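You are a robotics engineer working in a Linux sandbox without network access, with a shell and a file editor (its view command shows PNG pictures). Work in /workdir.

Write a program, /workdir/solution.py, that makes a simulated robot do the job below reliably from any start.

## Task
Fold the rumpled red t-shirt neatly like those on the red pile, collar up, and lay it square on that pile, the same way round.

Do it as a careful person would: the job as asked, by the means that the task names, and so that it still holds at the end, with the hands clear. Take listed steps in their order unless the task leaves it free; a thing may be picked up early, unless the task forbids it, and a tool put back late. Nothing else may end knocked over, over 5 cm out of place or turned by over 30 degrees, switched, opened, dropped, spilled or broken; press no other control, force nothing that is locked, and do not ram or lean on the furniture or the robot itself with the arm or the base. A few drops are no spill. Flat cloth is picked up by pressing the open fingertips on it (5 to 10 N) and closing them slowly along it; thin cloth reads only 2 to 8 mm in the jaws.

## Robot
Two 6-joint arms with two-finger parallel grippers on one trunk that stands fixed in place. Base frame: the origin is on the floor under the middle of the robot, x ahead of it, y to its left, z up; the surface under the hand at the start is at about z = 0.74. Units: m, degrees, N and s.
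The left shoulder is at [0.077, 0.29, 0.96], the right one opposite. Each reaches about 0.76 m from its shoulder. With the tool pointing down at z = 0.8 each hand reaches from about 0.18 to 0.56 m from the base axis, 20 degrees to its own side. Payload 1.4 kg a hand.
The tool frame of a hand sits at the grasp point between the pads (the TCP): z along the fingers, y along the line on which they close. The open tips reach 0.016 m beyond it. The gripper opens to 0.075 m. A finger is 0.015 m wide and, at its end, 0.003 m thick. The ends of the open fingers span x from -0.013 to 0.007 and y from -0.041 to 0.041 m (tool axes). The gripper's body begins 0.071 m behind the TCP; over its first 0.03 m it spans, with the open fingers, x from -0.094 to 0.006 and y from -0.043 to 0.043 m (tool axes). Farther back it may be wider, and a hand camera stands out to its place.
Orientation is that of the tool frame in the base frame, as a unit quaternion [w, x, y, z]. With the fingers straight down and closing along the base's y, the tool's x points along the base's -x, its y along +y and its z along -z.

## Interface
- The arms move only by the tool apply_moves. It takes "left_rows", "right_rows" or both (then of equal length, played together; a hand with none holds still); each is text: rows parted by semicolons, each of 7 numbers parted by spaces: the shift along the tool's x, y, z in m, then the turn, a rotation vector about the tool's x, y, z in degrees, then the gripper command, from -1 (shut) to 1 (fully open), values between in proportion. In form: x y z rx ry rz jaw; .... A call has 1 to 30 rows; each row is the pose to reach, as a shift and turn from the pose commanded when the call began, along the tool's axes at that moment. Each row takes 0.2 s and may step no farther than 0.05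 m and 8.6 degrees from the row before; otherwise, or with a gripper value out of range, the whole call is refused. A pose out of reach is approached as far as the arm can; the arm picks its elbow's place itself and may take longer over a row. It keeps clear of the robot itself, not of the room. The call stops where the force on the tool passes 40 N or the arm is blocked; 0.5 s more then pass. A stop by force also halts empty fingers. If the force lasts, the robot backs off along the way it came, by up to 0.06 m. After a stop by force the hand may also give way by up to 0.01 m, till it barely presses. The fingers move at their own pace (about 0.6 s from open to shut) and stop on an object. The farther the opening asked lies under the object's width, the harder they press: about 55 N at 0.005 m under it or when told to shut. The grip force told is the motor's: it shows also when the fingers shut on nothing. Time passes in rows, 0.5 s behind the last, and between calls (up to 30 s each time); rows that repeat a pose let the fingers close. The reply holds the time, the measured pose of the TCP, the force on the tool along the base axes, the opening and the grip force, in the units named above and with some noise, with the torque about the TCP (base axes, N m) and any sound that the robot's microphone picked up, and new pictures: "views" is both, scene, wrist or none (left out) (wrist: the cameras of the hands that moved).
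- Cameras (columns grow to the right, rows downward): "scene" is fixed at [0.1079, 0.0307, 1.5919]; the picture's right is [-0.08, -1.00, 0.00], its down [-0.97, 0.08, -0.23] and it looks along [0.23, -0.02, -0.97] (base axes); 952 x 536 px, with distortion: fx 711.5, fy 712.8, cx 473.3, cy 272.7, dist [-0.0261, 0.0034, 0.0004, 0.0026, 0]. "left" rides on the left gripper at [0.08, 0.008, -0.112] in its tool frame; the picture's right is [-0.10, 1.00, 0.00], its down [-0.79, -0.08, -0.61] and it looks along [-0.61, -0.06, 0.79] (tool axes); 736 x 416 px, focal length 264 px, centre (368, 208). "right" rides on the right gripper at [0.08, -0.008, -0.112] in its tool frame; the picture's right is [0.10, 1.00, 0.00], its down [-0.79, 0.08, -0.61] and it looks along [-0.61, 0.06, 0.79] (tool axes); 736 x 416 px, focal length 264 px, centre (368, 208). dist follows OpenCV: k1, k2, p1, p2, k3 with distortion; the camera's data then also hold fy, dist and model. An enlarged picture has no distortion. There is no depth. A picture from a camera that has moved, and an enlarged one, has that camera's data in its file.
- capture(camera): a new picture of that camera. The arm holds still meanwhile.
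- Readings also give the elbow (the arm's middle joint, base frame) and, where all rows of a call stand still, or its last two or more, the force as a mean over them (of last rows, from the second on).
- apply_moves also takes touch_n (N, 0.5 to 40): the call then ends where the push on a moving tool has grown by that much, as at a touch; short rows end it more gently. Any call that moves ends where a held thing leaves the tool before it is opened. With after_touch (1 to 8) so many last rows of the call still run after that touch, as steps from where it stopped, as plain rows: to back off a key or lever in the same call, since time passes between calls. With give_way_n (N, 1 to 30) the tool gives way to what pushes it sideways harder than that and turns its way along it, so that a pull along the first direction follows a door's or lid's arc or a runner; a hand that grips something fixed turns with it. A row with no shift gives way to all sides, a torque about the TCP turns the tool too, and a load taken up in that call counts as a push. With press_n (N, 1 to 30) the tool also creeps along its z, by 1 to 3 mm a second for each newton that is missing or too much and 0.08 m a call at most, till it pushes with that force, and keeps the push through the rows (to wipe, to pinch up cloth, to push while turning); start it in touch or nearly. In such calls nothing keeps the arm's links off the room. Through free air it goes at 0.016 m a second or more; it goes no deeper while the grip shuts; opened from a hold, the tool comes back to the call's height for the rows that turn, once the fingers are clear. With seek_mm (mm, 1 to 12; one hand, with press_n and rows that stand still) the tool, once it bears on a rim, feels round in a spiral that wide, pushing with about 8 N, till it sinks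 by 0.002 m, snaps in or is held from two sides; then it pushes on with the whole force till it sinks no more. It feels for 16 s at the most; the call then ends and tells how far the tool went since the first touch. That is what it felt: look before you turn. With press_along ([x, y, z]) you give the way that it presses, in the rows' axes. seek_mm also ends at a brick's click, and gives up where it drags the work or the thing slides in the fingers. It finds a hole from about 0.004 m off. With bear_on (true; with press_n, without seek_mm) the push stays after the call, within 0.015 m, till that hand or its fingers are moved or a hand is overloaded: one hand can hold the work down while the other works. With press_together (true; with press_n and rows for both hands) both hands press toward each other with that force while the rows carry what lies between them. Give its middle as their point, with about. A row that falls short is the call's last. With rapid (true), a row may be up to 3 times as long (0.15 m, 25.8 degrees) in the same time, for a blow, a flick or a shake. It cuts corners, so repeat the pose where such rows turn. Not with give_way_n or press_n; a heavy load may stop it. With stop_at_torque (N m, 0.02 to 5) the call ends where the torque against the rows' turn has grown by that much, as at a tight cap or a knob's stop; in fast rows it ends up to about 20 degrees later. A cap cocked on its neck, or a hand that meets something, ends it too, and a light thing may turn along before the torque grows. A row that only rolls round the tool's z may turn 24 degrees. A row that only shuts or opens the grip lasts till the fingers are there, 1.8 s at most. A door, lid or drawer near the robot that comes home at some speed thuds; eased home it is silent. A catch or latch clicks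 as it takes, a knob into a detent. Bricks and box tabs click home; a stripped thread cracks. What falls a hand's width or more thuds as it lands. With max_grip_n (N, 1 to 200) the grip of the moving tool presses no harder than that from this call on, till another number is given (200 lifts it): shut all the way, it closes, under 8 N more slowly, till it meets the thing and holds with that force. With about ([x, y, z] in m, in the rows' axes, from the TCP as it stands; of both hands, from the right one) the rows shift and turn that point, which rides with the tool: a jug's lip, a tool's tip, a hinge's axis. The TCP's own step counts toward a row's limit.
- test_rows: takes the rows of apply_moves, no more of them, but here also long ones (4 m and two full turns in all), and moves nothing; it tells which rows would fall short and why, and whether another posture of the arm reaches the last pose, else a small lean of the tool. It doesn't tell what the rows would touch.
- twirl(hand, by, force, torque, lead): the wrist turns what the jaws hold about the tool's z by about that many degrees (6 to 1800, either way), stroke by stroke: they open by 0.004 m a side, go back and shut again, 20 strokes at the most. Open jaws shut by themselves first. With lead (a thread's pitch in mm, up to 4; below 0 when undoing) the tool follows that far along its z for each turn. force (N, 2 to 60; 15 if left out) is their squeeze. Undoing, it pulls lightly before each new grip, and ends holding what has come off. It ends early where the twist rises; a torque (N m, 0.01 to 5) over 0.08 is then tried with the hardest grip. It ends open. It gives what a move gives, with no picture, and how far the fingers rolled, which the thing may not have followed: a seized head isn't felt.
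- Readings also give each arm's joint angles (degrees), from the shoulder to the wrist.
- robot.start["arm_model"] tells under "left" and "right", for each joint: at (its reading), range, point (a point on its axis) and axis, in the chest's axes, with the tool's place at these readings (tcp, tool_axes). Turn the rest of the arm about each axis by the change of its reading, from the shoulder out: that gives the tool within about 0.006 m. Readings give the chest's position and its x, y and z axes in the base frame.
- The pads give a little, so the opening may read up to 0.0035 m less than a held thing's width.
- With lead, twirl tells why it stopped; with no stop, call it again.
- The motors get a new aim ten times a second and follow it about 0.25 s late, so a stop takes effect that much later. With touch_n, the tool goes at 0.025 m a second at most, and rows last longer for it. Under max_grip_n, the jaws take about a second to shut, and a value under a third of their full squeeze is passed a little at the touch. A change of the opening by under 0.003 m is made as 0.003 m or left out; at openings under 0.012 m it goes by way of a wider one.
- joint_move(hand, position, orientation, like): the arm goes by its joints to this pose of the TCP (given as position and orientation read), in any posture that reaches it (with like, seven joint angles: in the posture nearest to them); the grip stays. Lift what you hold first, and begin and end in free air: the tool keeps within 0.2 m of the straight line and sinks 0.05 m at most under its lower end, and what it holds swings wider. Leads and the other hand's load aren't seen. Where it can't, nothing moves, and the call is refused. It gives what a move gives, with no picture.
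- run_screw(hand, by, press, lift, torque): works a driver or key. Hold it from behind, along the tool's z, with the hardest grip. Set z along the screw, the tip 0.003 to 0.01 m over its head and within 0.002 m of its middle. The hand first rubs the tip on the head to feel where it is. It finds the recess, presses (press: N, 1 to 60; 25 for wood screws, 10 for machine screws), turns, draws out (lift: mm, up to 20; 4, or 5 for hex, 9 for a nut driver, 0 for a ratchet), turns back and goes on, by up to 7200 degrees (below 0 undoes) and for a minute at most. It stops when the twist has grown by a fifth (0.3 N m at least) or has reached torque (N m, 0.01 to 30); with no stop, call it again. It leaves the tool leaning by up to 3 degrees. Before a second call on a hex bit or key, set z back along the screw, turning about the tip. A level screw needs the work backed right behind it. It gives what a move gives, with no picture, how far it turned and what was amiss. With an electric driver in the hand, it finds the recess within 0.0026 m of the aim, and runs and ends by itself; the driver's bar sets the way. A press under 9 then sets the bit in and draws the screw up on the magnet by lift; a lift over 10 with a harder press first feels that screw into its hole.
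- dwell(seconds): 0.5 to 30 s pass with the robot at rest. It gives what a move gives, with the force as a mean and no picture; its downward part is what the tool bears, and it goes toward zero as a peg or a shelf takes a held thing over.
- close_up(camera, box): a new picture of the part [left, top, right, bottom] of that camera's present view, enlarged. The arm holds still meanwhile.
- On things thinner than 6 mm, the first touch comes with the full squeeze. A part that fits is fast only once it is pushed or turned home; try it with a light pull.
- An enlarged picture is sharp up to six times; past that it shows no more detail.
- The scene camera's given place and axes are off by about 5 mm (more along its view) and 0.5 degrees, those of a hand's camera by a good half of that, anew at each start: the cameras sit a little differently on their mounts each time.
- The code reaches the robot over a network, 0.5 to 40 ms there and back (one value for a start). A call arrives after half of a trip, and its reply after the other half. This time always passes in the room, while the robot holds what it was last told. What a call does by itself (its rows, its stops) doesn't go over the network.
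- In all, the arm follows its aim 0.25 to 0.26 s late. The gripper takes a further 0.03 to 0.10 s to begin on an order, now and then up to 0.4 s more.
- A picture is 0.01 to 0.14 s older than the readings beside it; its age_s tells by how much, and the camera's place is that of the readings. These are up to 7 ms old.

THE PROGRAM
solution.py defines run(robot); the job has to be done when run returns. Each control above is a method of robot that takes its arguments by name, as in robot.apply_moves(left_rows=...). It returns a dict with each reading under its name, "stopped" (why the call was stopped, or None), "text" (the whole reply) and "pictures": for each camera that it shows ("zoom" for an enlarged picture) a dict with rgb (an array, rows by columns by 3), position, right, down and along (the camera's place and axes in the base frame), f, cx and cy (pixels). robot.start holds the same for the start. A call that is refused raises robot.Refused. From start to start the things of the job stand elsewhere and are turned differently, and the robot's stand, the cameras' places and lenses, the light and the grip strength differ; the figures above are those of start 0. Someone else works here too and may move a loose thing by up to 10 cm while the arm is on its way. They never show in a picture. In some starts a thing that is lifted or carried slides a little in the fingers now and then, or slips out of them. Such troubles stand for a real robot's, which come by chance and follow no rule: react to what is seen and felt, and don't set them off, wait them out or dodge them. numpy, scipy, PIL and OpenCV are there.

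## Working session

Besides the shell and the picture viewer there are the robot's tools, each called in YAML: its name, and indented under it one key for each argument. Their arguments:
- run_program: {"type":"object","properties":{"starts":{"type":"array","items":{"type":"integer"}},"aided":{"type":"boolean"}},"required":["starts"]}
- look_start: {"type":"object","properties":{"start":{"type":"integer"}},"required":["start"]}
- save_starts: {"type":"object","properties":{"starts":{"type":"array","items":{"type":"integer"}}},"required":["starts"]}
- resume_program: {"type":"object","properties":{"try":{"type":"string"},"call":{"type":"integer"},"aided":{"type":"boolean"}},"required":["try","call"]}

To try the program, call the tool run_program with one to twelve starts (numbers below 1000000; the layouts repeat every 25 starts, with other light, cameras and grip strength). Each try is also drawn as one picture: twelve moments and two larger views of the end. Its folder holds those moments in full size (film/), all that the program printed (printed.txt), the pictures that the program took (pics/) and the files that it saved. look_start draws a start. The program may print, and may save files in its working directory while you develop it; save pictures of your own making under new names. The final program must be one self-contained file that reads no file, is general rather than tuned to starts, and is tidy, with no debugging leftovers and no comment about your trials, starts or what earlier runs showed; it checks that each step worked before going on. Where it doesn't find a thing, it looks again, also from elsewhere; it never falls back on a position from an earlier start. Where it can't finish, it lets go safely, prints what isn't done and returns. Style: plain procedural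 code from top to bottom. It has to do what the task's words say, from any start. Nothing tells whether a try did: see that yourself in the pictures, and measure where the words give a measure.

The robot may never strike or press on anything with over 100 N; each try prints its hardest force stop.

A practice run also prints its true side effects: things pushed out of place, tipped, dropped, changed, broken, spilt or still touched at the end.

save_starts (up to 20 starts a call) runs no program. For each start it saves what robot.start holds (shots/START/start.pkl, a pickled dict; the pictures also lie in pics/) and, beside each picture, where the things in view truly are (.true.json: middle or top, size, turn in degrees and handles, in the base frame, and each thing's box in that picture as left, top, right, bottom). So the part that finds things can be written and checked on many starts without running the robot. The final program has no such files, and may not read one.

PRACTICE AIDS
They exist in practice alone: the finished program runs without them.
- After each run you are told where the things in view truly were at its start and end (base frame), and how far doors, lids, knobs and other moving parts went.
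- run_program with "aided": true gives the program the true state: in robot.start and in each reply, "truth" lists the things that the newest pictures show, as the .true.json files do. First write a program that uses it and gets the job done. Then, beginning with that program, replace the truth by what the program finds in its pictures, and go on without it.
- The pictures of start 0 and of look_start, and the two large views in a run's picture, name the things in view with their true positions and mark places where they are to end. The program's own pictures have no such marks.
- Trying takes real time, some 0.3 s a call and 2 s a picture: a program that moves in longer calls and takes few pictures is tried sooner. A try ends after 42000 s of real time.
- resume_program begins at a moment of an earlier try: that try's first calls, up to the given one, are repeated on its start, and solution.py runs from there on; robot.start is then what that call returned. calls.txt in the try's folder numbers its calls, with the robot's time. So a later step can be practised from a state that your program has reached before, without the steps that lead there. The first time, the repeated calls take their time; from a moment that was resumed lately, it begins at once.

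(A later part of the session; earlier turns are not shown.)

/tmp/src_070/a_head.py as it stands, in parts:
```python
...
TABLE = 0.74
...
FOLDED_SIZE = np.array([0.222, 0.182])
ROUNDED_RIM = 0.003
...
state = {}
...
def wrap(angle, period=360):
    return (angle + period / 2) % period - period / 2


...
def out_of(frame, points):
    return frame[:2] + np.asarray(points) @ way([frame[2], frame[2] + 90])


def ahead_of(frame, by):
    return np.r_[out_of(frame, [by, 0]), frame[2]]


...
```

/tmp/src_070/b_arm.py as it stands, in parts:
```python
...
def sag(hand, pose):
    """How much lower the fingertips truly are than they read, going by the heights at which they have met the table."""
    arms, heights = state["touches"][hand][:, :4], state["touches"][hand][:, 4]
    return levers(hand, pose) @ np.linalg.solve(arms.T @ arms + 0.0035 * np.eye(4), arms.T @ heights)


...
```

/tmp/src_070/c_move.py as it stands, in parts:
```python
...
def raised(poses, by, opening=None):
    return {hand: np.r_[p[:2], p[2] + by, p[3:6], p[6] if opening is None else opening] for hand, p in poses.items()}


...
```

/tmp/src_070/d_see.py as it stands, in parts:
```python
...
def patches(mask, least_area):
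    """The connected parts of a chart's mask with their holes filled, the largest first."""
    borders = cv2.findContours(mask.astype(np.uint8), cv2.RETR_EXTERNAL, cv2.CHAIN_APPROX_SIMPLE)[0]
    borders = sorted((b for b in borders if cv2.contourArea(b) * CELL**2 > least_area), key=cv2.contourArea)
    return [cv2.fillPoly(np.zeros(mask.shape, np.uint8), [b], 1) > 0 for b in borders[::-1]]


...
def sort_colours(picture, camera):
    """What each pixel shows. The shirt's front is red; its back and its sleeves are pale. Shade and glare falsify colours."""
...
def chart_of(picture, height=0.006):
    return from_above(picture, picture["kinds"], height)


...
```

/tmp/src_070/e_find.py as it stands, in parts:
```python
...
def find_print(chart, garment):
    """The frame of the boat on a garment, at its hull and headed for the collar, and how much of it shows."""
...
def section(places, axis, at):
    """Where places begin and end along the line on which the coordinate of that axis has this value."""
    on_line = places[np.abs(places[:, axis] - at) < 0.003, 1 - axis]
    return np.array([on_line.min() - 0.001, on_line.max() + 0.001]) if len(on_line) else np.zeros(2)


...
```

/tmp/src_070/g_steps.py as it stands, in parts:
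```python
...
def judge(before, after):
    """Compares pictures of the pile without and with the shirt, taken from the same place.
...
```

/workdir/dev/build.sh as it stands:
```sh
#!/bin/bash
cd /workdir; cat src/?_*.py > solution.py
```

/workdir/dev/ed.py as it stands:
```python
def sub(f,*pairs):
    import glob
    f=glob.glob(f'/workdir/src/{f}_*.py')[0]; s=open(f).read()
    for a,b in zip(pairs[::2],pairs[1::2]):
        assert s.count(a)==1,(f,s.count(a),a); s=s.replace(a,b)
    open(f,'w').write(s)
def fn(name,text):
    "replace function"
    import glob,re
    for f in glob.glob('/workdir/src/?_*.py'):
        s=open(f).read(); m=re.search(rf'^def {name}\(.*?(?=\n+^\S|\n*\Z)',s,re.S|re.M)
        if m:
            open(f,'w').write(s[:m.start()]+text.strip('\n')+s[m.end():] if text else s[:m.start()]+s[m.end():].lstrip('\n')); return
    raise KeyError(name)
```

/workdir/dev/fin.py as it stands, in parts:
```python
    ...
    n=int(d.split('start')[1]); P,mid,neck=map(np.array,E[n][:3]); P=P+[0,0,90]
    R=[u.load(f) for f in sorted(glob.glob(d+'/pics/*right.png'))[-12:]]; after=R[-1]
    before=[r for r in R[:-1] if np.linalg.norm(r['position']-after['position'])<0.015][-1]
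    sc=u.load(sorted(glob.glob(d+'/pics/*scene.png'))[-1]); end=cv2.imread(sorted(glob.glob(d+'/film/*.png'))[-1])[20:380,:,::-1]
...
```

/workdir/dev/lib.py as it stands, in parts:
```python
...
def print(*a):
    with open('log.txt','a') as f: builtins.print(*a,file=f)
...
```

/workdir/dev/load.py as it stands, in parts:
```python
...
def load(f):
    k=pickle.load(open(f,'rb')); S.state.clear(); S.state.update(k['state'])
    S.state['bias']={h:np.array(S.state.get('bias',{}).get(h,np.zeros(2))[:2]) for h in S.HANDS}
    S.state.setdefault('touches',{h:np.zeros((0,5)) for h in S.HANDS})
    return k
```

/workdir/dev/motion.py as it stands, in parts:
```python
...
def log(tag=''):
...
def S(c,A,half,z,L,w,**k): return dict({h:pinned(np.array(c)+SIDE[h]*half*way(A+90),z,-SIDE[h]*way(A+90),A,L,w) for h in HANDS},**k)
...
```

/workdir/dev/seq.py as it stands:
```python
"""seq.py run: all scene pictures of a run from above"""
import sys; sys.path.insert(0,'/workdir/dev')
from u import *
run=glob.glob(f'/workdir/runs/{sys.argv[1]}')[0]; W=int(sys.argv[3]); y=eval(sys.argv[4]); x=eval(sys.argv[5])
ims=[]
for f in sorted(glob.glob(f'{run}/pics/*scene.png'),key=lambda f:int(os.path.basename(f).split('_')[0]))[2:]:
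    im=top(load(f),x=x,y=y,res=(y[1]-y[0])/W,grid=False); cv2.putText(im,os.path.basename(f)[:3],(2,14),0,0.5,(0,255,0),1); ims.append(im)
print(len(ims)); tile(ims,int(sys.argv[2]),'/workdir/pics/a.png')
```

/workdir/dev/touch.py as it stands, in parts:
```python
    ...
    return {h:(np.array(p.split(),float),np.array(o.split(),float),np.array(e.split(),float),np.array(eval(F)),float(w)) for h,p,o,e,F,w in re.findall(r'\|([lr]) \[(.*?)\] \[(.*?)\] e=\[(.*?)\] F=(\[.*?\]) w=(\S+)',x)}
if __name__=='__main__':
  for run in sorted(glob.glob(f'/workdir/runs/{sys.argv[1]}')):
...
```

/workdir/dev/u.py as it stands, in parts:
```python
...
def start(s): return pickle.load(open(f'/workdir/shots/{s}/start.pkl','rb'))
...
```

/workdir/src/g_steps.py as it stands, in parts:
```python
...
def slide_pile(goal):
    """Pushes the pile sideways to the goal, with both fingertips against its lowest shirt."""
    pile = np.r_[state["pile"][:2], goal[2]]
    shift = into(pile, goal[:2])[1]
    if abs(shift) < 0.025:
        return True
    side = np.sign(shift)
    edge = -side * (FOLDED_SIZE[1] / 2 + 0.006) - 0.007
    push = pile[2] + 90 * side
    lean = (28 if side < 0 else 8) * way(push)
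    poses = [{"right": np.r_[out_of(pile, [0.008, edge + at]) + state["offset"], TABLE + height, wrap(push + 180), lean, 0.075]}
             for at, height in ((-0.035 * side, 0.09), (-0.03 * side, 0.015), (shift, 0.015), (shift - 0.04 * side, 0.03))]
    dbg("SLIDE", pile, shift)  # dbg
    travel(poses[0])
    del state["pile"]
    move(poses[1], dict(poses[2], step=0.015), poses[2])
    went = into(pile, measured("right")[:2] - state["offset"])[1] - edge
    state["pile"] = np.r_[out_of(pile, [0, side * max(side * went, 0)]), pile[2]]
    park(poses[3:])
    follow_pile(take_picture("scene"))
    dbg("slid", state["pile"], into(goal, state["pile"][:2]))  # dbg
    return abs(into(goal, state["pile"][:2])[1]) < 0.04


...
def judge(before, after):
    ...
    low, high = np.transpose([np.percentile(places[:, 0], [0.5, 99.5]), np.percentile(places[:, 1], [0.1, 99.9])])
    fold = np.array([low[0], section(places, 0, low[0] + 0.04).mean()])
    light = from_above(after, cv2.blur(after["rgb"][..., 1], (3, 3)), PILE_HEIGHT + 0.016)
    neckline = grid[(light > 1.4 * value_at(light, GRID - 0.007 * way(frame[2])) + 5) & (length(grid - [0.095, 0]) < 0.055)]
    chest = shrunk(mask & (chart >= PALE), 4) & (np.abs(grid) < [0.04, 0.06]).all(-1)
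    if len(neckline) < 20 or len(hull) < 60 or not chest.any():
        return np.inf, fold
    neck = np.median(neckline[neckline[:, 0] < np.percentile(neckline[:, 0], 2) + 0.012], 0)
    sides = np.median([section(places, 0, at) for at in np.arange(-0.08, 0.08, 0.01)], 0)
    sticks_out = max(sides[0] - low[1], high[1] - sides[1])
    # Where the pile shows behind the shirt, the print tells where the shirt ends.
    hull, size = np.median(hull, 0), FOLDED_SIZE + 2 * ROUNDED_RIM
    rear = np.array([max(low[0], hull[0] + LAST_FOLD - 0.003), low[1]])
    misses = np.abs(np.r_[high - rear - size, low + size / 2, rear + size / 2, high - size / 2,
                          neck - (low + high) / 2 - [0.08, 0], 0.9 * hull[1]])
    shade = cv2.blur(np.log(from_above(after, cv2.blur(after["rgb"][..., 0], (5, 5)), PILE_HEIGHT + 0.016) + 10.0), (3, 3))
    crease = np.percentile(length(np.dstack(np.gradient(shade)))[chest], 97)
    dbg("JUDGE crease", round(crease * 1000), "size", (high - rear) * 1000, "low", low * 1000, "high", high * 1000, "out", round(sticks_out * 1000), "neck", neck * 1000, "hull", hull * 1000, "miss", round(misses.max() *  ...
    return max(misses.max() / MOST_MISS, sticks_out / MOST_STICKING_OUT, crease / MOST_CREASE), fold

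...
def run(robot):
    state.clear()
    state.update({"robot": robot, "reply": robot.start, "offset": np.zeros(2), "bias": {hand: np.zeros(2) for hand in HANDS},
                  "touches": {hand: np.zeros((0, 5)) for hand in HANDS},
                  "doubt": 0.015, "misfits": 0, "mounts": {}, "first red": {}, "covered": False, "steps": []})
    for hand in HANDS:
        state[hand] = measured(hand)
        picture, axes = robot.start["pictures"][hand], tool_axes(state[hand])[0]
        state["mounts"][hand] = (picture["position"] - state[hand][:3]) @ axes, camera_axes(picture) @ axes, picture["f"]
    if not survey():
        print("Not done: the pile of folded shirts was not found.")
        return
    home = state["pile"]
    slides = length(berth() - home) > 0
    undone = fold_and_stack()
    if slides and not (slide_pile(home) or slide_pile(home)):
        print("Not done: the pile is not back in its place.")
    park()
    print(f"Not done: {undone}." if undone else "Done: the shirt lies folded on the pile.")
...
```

View /workdir/pics/a.png

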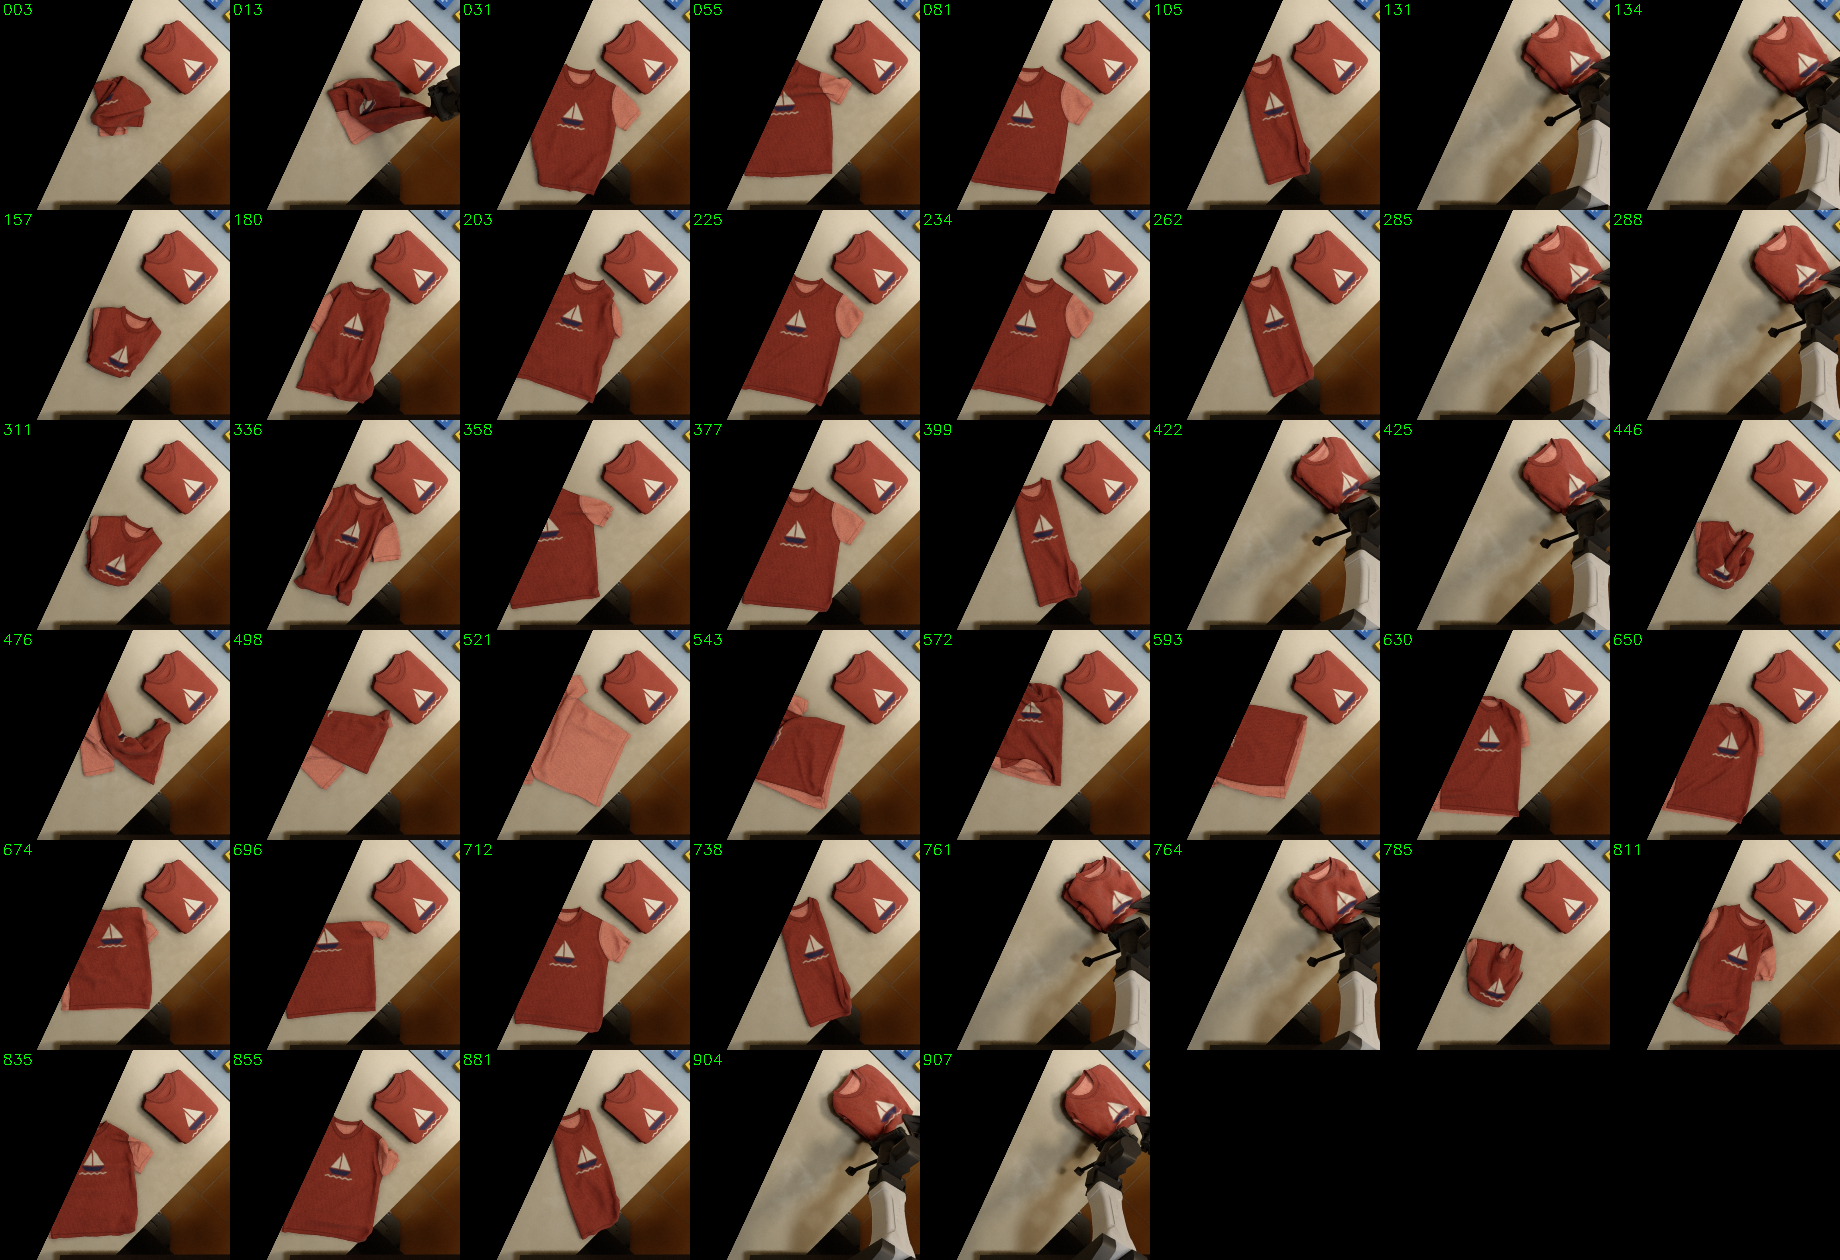

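```bash
cd /workdir; cat > /tmp/mk.py <<'E'
import re,glob,sys,numpy as np
f=lambda s:np.array([float(x) for x in s.replace(',',' ').split()])
rows=[]
for p in sum([sorted(glob.glob(f'/workdir/runs/{g}/log.txt')) for g in sys.argv[1:]],[]):
    M=[]; n=int(re.search(r'start(\d+)',p).group(1))
    for l in open(p):
        m=re.search(r'marks \[([^\]]*)\] wanted \[([\d.]+), (?:np.float64\()?([-\d.e]+)',l)
        if m: M.append(((f(m.group(1))-[float(m.group(2)),float(m.group(3))])*1000).round().astype(int).tolist())
        elif 'marks None' in l: M.append(None)
        m=re.search(r'size \[([^\]]*)\].* out (-?\d+) .*miss (\d+)',l)
        if m: rows.append((n%25 in(9,14,19),n%25==22,p.split('runs/')[1][:3],n,n%25,round(f(m.group(1))[1]),m.group(2),M)); M=[]
for r in sorted(rows): print(*r[2:])
E
python3 /tmp/mk.py '06*'; python3 dev/seq.py '070_start137637' 8 230 '(-0.35,0.5)' '(0.12,0.7)'
```

```text
063 6003 3 174 6 [[4, -6]]
063 6012 12 193 6 [[4, -4]]
063 6013 13 189 14 [None]
063 6013 13 201 11 [None]
063 6016 16 180 8 [[6, -5]]
063 6023 23 180 0 [[15, -14], [-1, -1]]
064 7102 2 188 4 [[6, 3]]
064 7108 8 200 5 [[7, -12], [-5, -1]]
064 7113 13 197 18 [[5, -1]]
064 7115 15 175 3 [[2, -8]]
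069 8102 2 203 10 [[-1, -10]]
069 8111 11 178 7 [[-2, 0]]
069 8113 13 192 4 [[4, 8]]
063 6122 22 212 8 [[3, 18], [5, 2]]
063 6222 22 206 5 [None]
064 7147 22 205 4 [[4, -17], [-4, 6]]
069 8122 22 203 7 [[4, 23], [-1, 10]]
062 5019 19 183 2 [[18, 3], [0, -17], [6, 10]]
063 6114 14 203 20 [None]
063 6119 19 196 13 [[5, -1]]
063 6209 9 188 3 [[-4, -11]]
063 6214 14 201 11 [[19, 36], [4, -13], [1, -3]]
064 7109 9 185 3 [[-6, 8]]
064 7114 14 210 4 [[2, 2]]
064 7119 19 183 8 [[9, 8]]
064 7134 9 201 1 [[-1, 12]]
064 7139 14 208 4 [[8, 10]]
064 7144 19 206 11 [[-3, -28], [6, 5]]
069 8109 9 215 11 [[-17, -15], [-8, 1]]
069 8114 14 206 17 [[-12, -16], [3, -1]]
32
```

View /workdir/pics/a.png

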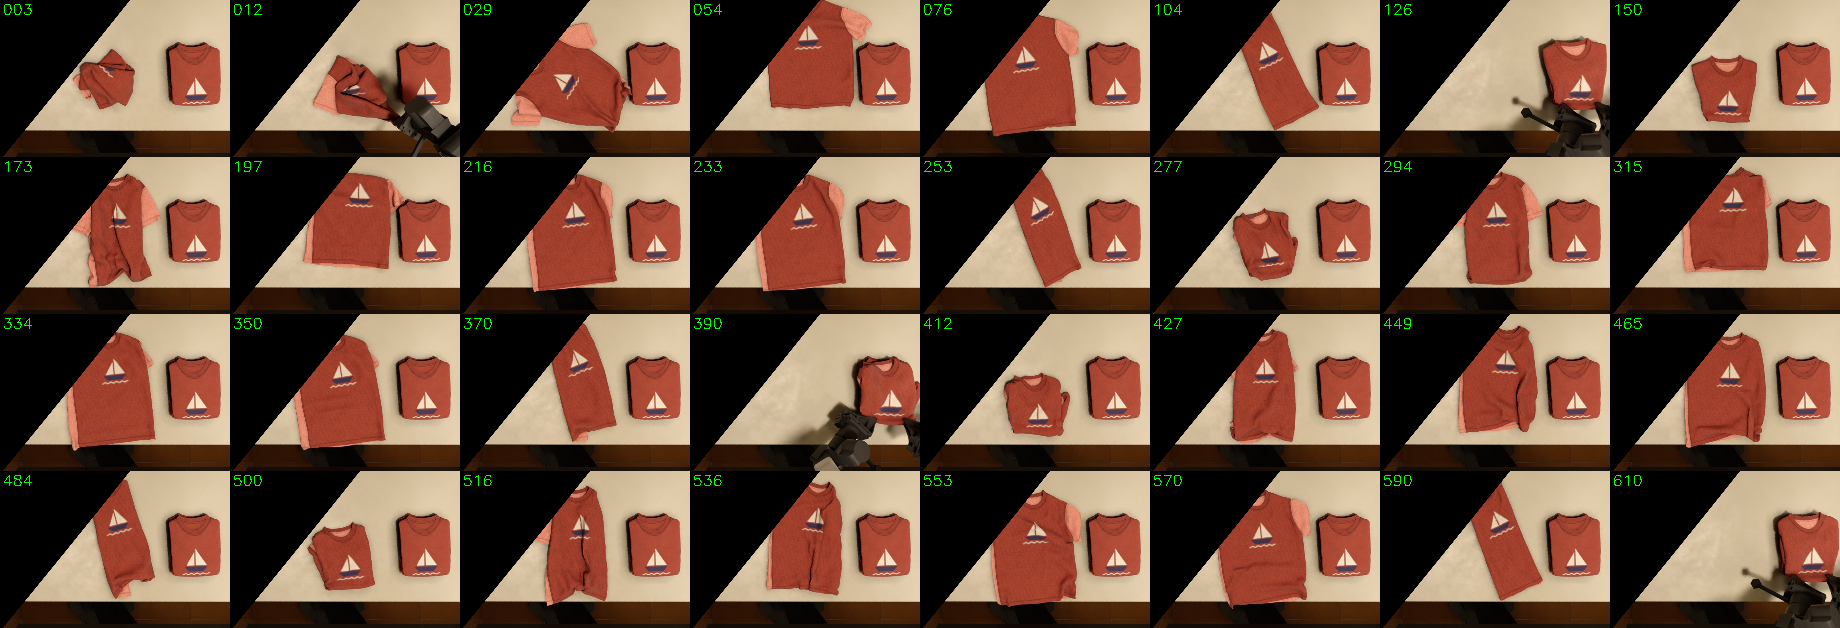

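```bash
cd /workdir; for f in runs/06[34]_start{6003,6008,6023,7108}/log.txt; do [ -f $f ] && { echo $f; grep -A5 "SLIDE" $f | grep -v "^--" | cut -c1-170; grep "touch right" $f | tail -3; }; done | head -70; diff /tmp/src_064/a_head.py src/a_head.py; diff /tmp/src_064/g_steps.py /tmp/src_069/g_steps.py | cut -c1-190
```

```text
runs/063_start6003/log.txt
[753|117.8] SLIDE [ 0.468 -0.488  1.134] 0.21
[754|122.5]     |r [ 0.486 -0.631  0.83 ] [-89.  16.  -4.] e=[-0.  0.  0.] F=[-9.1, 8.8, -1.7] w=0.0749 
[759|127.0]     |r [ 0.48  -0.387  0.753] [-89.  -0.   7.] e=[-1. -1. -2.] F=[4.0, -2.5, -1.0] w=0.0749 
[761|129.6]     |r [ 0.14  -0.579  0.96 ] [-89.   0.   0.] e=[ 0.  1. -0.] F=[0.1, -1.3, -1.9] w=0.0349 
[762|129.6] slid [ 0.476 -0.28   2.487] [ 0.012 -0.002]
[764|134.5]     |r [ 0.516 -0.228  1.022] [108.  30. -10.] e=[ 0.  1. -0.] F=[-1.0, 0.3, 0.9] w=0.0 
[1058|165.3] SLIDE [ 0.476 -0.28   1.331] -0.20796954863116227
[1059|167.2]     |r [ 0.485 -0.158  0.83 ] [ 91.   5. -26.] e=[-2. -0. -0.] F=[-2.4, -1.7, 1.4] w=0.0749 
[1092|171.5]     |r [ 0.494 -0.401  0.758] [ 91.   1. -29.] e=[ 1. -0.  3.] F=[3.1, 2.9, 2.5] w=0.0749 
[1094|174.5]     |r [ 0.138 -0.581  0.961] [-4. -0. -0.] e=[-2. -1.  1.] F=[-0.1, 1.0, -0.6] w=0.0355 
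[1095|174.5] slid [  0.49   -0.504 -10.076] [ 0.022 -0.016]
runs/063_start6008/log.txt
runs/063_start6023/log.txt
[829|117.0] SLIDE [ 0.434 -0.438  2.774] 0.12
[831|121.5]     |r [ 0.451 -0.583  0.828] [-87.   8.   2.] e=[ 1.  0. -2.] F=[1.6, -1.2, 0.6] w=0.0748 
[834|124.7]     |r [ 0.444 -0.431  0.755] [-87.  -1.   7.] e=[ 1. -3. -0.] F=[4.5, -3.3, -0.8] w=0.0748 
[836|127.1]     |r [ 0.143 -0.58   0.962] [-87.   0.   0.] e=[3. 0. 2.] F=[2.5, -6.1, 1.3] w=0.035 
[838|127.1] slid [ 0.43  -0.318  7.337] [ 0.001 -0.   ]
[839|129.3]     |r [ 0.302 -0.404  1.002] [-18.   0. -20.] e=[ 2.  2. -3.] F=[0.8, 0.5, 0.4] w=0.0 
[1185|163.6] SLIDE [ 0.43  -0.318  2.701] -0.12014096093525785
[1187|166.5]     |r [ 0.434 -0.202  0.832] [ 93.   1. -28.] e=[ 1. -1.  2.] F=[0.1, 0.1, 0.6] w=0.075 
[1206|169.6]     |r [ 0.44  -0.357  0.758] [ 93.   2. -29.] e=[-1. -1.  3.] F=[2.5, 3.5, 2.5] w=0.075 
[1210|172.6]     |r [ 0.138 -0.58   0.96 ] [-4. -0. -0.] e=[-2. -0. -0.] F=[-0.7, 1.4, -1.4] w=0.0348 
[1212|172.6] slid [  0.424  -0.46  -15.167] [-0.011 -0.021]
runs/064_start7108/log.txt
[2029|114.7] SLIDE [ 0.433 -0.495  3.07 ] 0.17000000000000004
[2031|119.3]     |r [ 0.448 -0.627  0.83 ] [-87.  11.  -2.] e=[-1.  1.  0.] F=[9.2, -8.5, -1.4] w=0.075 
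[2037|123.2]     |r [ 0.441 -0.427  0.756] [-87.   0.   7.] e=[ 3. -4.  1.] F=[-1.9, -1.0, 2.5] w=0.075 
[2039|125.5]     |r [ 0.14  -0.579  0.959] [-87.   0.   0.] e=[ 0.  1. -1.] F=[0.3, -2.6, -0.4] w=0.0347 
[2040|125.5] slid [ 0.439 -0.326 -3.836] [ 0.015 -0.002]
[2042|127.8]     |r [ 0.349 -0.287  1.025] [-49.  30.  39.] e=[-1. -2. -5.] F=[1.5, -1.5, 1.4] w=0.0 
[2974|163.8] SLIDE [ 0.439 -0.326  3.054] -0.16836750488841842
[2976|167.9]     |r [ 0.439 -0.195  0.831] [ 93.   1. -28.] e=[-0.  0.  1.] F=[-1.3, 0.3, 1.7] w=0.075 
[3042|171.8]     |r [ 0.449 -0.397  0.753] [ 93.   1. -27.] e=[-1.  1. -2.] F=[2.9, 0.6, -2.0] w=0.075 
[3060|174.7]     |r [ 0.138 -0.58   0.962] [-4. -0. -0.] e=[-2. -0.  2.] F=[0.3, -0.3, 0.1] w=0.035 
[3061|174.7] slid [ 0.454 -0.486 -1.536] [0.022 0.007]
[1228|72.5] touch right -3 expected -1
[1716|100.1] touch right -1 expected -2
[2173|138.6] touch right -7 expected -2
18a19
> TRUNK = np.array([0.163, 0.42, 0.85])
35a37
> ROUNDED_RIM = 0.003
39c41
< LAST_FOLD = -0.037
---
> LAST_FOLD = -0.054
45c47
< MOST_ROUNDS = 36
---
> MOST_ROUNDS = 48
56,57c58,59
< BY_FOLD = {"span": 0.11, "path": [(0.21, 0.3, 0), (0.205, 0.19, 0), (0.03, 0.05, 0), (0, 0.02, 0)],
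<            "covers": [(q, t) for q in (-0.04, 0.09, 0.22) for t in (-0.13, 0.13)]}
---
> BY_FOLD = {"span": 0.11, "path": [(0.225, 0.315, 0), (0.22, 0.205, 0), (0.03, 0.05, 0), (0, 0.02, 0)],
>            "covers": [(q, t) for q in (-0.04, 0.1, 0.235) for t in (-0.13, 0.13)]}
61c63
< ONTO_PILE = [(0.115, 0.279), (0.112, 0.232), (0.03, 0.172), (-0.052, 0.091), (-0.086, 0.057)]
---
> ONTO_PILE = [(0.122, 0.296), (0.119, 0.249), (0.03, 0.182), (-0.059, 0.094), (-0.095, 0.057)]
273c273
<     wanted = [0.071, into(frame_between(points), (shirt["neck"] + shirt["frame"][:2]) / 2)[1] - 0.003]
---
>     wanted = [0.079, into(frame_between(points), (shirt["neck"] + shirt["frame"][:2]) / 2)[1] - 0.003]
279c279
<     lift = [(start, 0.03, span), (start, 0.25, span), ((start + ahead_of(target, ONTO_PILE[0][0])) / 2, 0.28, span)]
---
>     lift = [(start, 0.03, span), (start, 0.265, span), ((start + ahead_of(target, ONTO_PILE[0][0])) / 2, ONTO_PILE[0][1], span)]
322c322
<     neckline = grid[(light > 1.4 * value_at(light, GRID - 0.007 * way(frame[2])) + 5) & (length(grid - [0.09, 0]) < 0.055)]
---
>     neckline = grid[(light > 1.4 * value_at(light, GRID - 0.007 * way(frame[2])) + 5) & (length(grid - [0.095, 0]) < 0.055)]
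329,330c329,332
<     misses = np.abs(np.r_[high - low - FOLDED_SIZE, low + FOLDED_SIZE / 2, high - FOLDED_SIZE / 2,
<                           neck - (low + high) / 2 - [0.073, 0], 0.9 * (np.median(hull, 0) + [0.075, 0])])
---
>     # Where the pile shows behind the shirt, the print tells where the shirt ends.
>     hull, size = np.median(hull, 0), FOLDED_SIZE + 2 * ROUNDED_RIM
>     rear = np.array([max(low[0], hull[0] + LAST_FOLD - 0.003), low[1]])
>     misses = np.abs(np.r_[high - rear - size, low + size / 2, rear + size / 2, high - size / 2, neck - (low + high) / 2 - [0.08, 0], 0.9 * hull[1]])
333c335
<     dbg("JUDGE crease", round(crease * 1000), "size", (high - low) * 1000, "low", low * 1000, "high", high * 1000, "out", round(sticks_out * 1000), "neck", neck * 1000, "hull", np.median(h
---
>     dbg("JUDGE crease", round(crease * 1000), "size", (high - rear) * 1000, "low", low * 1000, "high", high * 1000, "out", round(sticks_out * 1000), "neck", neck * 1000, "hull", hull * 100
367c369
<     end = plan(points, BY_FOLD, 1, [((0.2, 0.06), (0.2, -0.06), 90)])[0]
---
>     end = plan(points, BY_FOLD, 1, [((0.215, 0.06), (0.215, -0.06), 90)])[0]
```

```bash
cd /workdir; cat > dev/rej.py <<'E'
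"""rej.py glob: judge again from the saved pictures of runs without logs"""
import sys,glob,os; sys.path.insert(0,'/workdir'); sys.path.insert(0,'/workdir/dev')
import numpy as np, cv2, u, types
src=''.join(open(f).read() for f in sorted(glob.glob('/workdir/src/?_*.py'))); S=types.ModuleType('S'); exec(src,S.__dict__)
def pairs(d):
    R=[u.load(f) for f in sorted(glob.glob(d+'/pics/*right.png'),key=lambda f:int(os.path.basename(f).split('_')[0]))]
    hi=[r for r in R if np.linalg.norm(r['position']-R[-1]['position'])<0.09 and r['along']@R[-1]['along']>0.9]
    return list(zip(hi[len(hi)%2::2],hi[len(hi)%2+1::2]))
if __name__=='__main__':
  for d in sorted(glob.glob(f'/workdir/runs/{sys.argv[1]}'),key=lambda s:int(s.split('start')[1])%25):
    n=int(d.split('start')[1]); S.state.update({'first red':{},'reply':{'right_width':0.0}}); S.HANDS=('right',)
    for b,a in pairs(d):
        for p in (b,a): p['kinds']=S.sort_colours(p,'right')
        ch=S.chart_of(b,.042); F=[S.ahead_of(f,.08) for f,k in (S.find_print(ch,p) for p in S.patches(ch>=S.PALE,0.012)) if k>0.6]
        if not F: print(n,'no pile'); continue
        S.state['pile']=min(F,key=lambda f:f[1])
        S.dbg=lambda *a: print(n,n%25,*[np.round(x).astype(int) if isinstance(x,np.ndarray) else x for x in a][1:],end=' ')
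        print(round(S.judge(b,a)[0],2))
E
python3 dev/rej.py '070_*'
```

```text
235228 3 26 size [228 191] low [-118  -95] high [110  97] out 8 neck [73 -7] hull [-61 -19] miss 17 [99 99] 0.67
616357 7 16 size [229 179] low [-122  -92] high [107  87] out 4 neck [70  0] hull [-70   0] miss 9 [101 101] 0.34
246084 9 19 size [218 192] low [-120  -95] high [101  97] out 3 neck [67  6] hull [-60  12] miss 13 [103 104] 0.53
254461 11 28 size [224 181] low [-120  -83] high [105  97] out 7 neck [82 -8] hull [-67   3] miss 15 [98 97] 0.59
137637 12 39 size [232 206] low [-119  -93] high [116 113] out 7 neck [78  7] hull [-60   3] miss 19 [101  99] 0.74
137637 12 42 size [217 216] low [-126 -103] high [ 98 113] out 10 neck [73  7] hull [-62   5] miss 28 [100 100] 1.11
137637 12 41 size [229 202] low [-129 -103] high [107  99] out 8 neck [69 -3] hull [-65  -5] miss 15 [101  99] 0.68
145867 17 17 size [216 188] low [-115  -89] high [102  99] out 5 neck [75 -3] hull [-60  15] miss 13 [ 98 102] 0.53
465293 18 23 size [222 181] low [-129  -90] high [104  91] out 4 neck [77  6] hull [-60  -5] miss 15 [101 102] 0.59
928194 19 15 size [229 213] low [-119 -106] high [112 108] out 15 neck [ 78 -25] hull [-60   6] miss 26 [93 94] 1.03
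928194 19 27 size [226 206] low [-116 -104] high [114 102] out 19 neck [ 74 -25] hull [-55  14] miss 25 [92 93] 1.24
928194 19 20 size [228 195] low [-115  -96] high [113  99] out 15 neck [ 82 -17] hull [-61  13] miss 19 [92 93] 0.98
928194 19 34 size [227 212] low [-114  -99] high [114 113] out 9 neck [ 74 -18] hull [-56   4] miss 25 [92 94] 1.01
928194 19 17 size [236 207] low [-124  -98] high [115 109] out 6 neck [73  3] hull [-64 -11] miss 19 [93 93] 0.77
82095 20 17 size [218 170] low [-108  -86] high [110  84] out 6 neck [70 -4] hull [-71   9] miss 18 [103 100] 0.72
868021 21 22 size [234 202] low [-127  -98] high [107 104] out 10 neck [73 -6] hull [-70  -4] miss 14 [103 100] 0.66
973323 23 17 size [225 188] low [-117  -91] high [108  97] out 8 neck [ 78 -14] hull [-61  16] miss 17 [100 100] 0.69
214149 24 23 size [216 206] low [-118 -101] high [ 99 105] out 12 neck [79 -2] hull [-60  10] miss 18 [98 99] 0.82
214149 24 19 size [218 177] low [-117  -91] high [110  86] out 5 neck [ 83 -16] hull [-51  -5] miss 14 [99 99] 0.56
```

```bash
cd /workdir; python3 - <<'E'
import sys; sys.path.insert(0,'dev')
from ed import *
sub('a','MOST_ROUNDS = 48','MOST_ROUNDS = 60','LAST_FOLD = -0.054','LAST_FOLD = -0.051',
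'ONTO_PILE = [(0.122, 0.296), (0.119, 0.249), (0.03, 0.182), (-0.059, 0.094), (-0.095, 0.057)]',
'ONTO_PILE = [(0.122, 0.293), (0.119, 0.246), (0.03, 0.18), (-0.057, 0.094), (-0.092, 0.057)]')
sub('g','''    edge = -side * (FOLDED_SIZE[1] / 2 + 0.006) - 0.007
''','''    edge = -side * (FOLDED_SIZE[1] / 2 + ROUNDED_RIM) - 0.01
''',
'''    poses = [{"right": np.r_[out_of(pile, [0.008, edge + at]) + state["offset"], TABLE + height, wrap(push + 180), lean, 0.075]}
             for at, height in ((-0.035 * side, 0.09), (-0.03 * side, 0.015), (shift, 0.015), (shift - 0.04 * side, 0.03))]
''','''    poses = [np.r_[out_of(pile, [0.008, edge + at]) + state["offset"], TABLE + height, wrap(push + 180), lean, 0.075]
             for at, height in ((-0.038 * side, 0.09), (-0.034 * side, 0.011), (shift, 0.011), (shift - 0.04 * side, 0.03))]
    poses = [raised({"right": pose}, sag("right", pose)) for pose in poses]
''',
'''    sides = np.median([section(places, 0, at) for at in np.arange(-0.08, 0.08, 0.01)], 0)
    sticks_out = max(sides[0] - low[1], high[1] - sides[1])
    # Where the pile shows behind the shirt, the print tells where the shirt ends.
''','''    # Where the pile shows beside the shirt, a corner sticks out farther than it seems to.
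    sides = np.median([section(places, 0, at) for at in np.arange(-0.08, 0.08, 0.01)], 0)
    sticks_out = 1.3 * max(sides[0] - low[1], high[1] - sides[1])
    # Where the pile shows behind the shirt, the print tells where the shirt ends.
''')
E
dev/build.sh; cat dev/dry.py | head -50; ls runs/063_start6003/*.pkl runs/064_start7108/*.pkl | tail -30 | tr '\n' ' '
```

```text
"dry.py run/k..: kinematics only: the step for that look, and after a side fold the carry"
import os,sys,pickle,glob,numpy as np; sys.path.insert(0,'/workdir'); import solution as S
from solution import *
V='-v' in sys.argv
S.dbg=lambda *a: print('  ',*a) if a[0] in ('plan','insets','HEM','CUFFS') or V and a[0]=='stance' else 0
S.keep=lambda *a,**k:0
def play(paths,rapid=False):
    c={h[0]:round(float(clearance(h,p).min()),3) for h,p in paths.items()}; L,R=(arm_shape(h,paths.get(h,state[h]))[1] for h in HANDS); g=(length(L[:,:,None]-R[:,None])-RADII-RADII[:,None]).min()
    if V or min(c.values())<0.003 or g<0.005: print('    ',c,'gap',round(g,3),*[f"{h[0]} {p[-1][:3]} {p[-1][3:6].round()}" for h,p in paths.items()])
    if g<0.005:
        L,R=(arm_shape(h,paths.get(h,state[h]))[1] for h in HANDS); D=length(L[:,:,None]-R[:,None])-RADII-RADII[:,None]; i=np.unravel_index(D.argmin(),D.shape)
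        print('       row',i[0],'of',len(D),'balls',int(i[1]),int(i[2]),*[f"{h[0]} {p[i[0]][:3]} {p[i[0]][3:6].round()}" for h,p in paths.items()],L[min(i[0],len(L)-1),i[1]],R[min(i[0],len(R)-1),i[2]])
    for h,p in paths.items(): state[h]=p[-1]
    return True
S.play=play; S.measured=lambda h: state[h]; S.holds=lambda h: state[h][6]==0; S.tauten=lambda most: most-0.015
def aim(chart,points,goals):
    hovers={h:pose_at(points[h],.06,g[3],g[6]) for h,g in goals.items()}
    a=points['left']-points['right']
    for h in HANDS: hovers[h][:2]+=SIDE[h]*max(.11-length(a)/2,0)*unit(a)
    return S.travel(stance(hovers)[0])
def gather(goals,m,n): S.move(raised(goals,.05)); S.move(goals); S.move(raised(goals,.025,0)); return True
S.aim=aim; S.gather=gather; S.take_picture=lambda c:0; S.chart_of=lambda *a:0; S.front_marks=lambda *a:None
hl=S.hang_and_lay
def hang(lay,end,side):
    hl(lay,end,side); state['lay']=lay,end,side
S.hang_and_lay=hang
for pat in [a for a in sys.argv[1:] if a!='-v']:
  for f in sorted(glob.glob('/workdir/runs/'+pat+'_look.pkl')):
    k=pickle.load(open(f,'rb')); state.clear(); state.update(k['state']); state.update(steps=[smooth_by_hem],last=0); print(f[14:])
    state['bias']={h:np.zeros(2) for h in HANDS}; state.setdefault('touches',{h:np.zeros((0,5)) for h in HANDS})
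    chart,mask=k['chart'],k['mask']
    if 'TURN' in os.environ:
        dx,dy,da=eval(os.environ['TURN']); c=np.array([.255,.32]); src=into(np.r_[c+[dx,dy],da],GRID)+c; chart,mask=value_at(chart,src),value_at(mask,src)
    shirt=describe(chart,mask)
    if fold_sides(shirt):
        lay,end,side=state['lay']; c=out_of(end,[side*.0725,0]); h=min((end[2]+90,end[2]-90),key=lambda a:abs(wrap(a-state['pile'][2])))
        fold=np.r_[c,h]; print('   fold',fold,'overhang',-inside(state['table'],TABLE_SIZE,out_of(fold,[-.208,-.083])).round(3))
        points,goals=across_strip(fold,.166)
        if goals: print('   ',{h:g[3:6].round() for h,g in goals.items()}); carry_to_pile(dict(shirt,neck=c,frame=fold),points,goals,np.r_[berth()[:2]+state['offset'],state['pile'][2]]); let_go()
    else: smooth_by_hem(shirt)
runs/063_start6003/k08_look.pkl runs/063_start6003/k09_aim.pkl runs/063_start6003/k10_aim.pkl runs/063_start6003/k11_look.pkl runs/063_start6003/k12_aim.pkl runs/063_start6003/k13_aim.pkl runs/063_start6003/k14_look.pkl runs/063_start6003/k15_aim.pkl runs/063_start6003/k16_aim.pkl runs/063_start6003/k17_laid.pkl runs/063_start6003/k18_final.pkl runs/064_start7108/k01_look.pkl runs/064_start7108/k02_aim.pkl runs/064_start7108/k03_look.pkl runs/064_start7108/k04_aim.pkl runs/064_start7108/k05_look.pkl runs/064_start7108/k06_aim.pkl runs/064_start7108/k07_aim.pkl runs/064_start7108/k08_look.pkl runs/064_start7108/k09_aim.pkl runs/064_start7108/k10_aim.pkl runs/064_start7108/k11_look.pkl runs/064_start7108/k12_aim.pkl runs/064_start7108/k13_aim.pkl runs/064_start7108/k14_look.pkl runs/064_start7108/k15_aim.pkl runs/064_start7108/k16_aim.pkl runs/064_start7108/k17_laid.pkl runs/064_start7108/k18_laid.pkl runs/064_start7108/k19_final.pkl 
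```

```bash
cd /workdir && ls && ls dev src && cat dev/final.sh && wc -l src/* && ls runs | tail -20
```

```text
dev
pics
runs
shots
solution.py
src
start0
dev:
__pycache__
build.sh
cal.py
cv.py
dry.py
ed.py
edge.py
edge2.py
exp_head.py
f
fin.py
fin2.py
final.sh
hv.py
jv.py
jz.py
l.sh
land.py
last.py
last.sh
lib.py
load.py
lv.py
mis.py
mock.py
mocks.sh
motion.py
pick.py
pin.py
rej.py
seq.py
sf.py
sheet.py
st.py
steps.sh
sv.py
tilt.py
tilt2.py
touch.py
u.py
x.sh
xs.py
xv.py
xx.sh
z.py

src:
a_head.py
b_arm.py
c_move.py
d_see.py
e_find.py
f_plan.py
g_steps.py
#!/bin/bash
cd /workdir; cat src/?_*.py | grep -v '# dbg$' > solution.py
  125 src/a_head.py
  159 src/b_arm.py
  177 src/c_move.py
  182 src/d_see.py
  190 src/e_find.py
  242 src/f_plan.py
  455 src/g_steps.py
 1530 total
064_start7144
064_start7147
069_start8102
069_start8109
069_start8111
069_start8113
069_start8114
069_start8122
070_start137637
070_start145867
070_start214149
070_start235228
070_start246084
070_start254461
070_start465293
070_start616357
070_start82095
070_start868021
070_start928194
070_start973323
```

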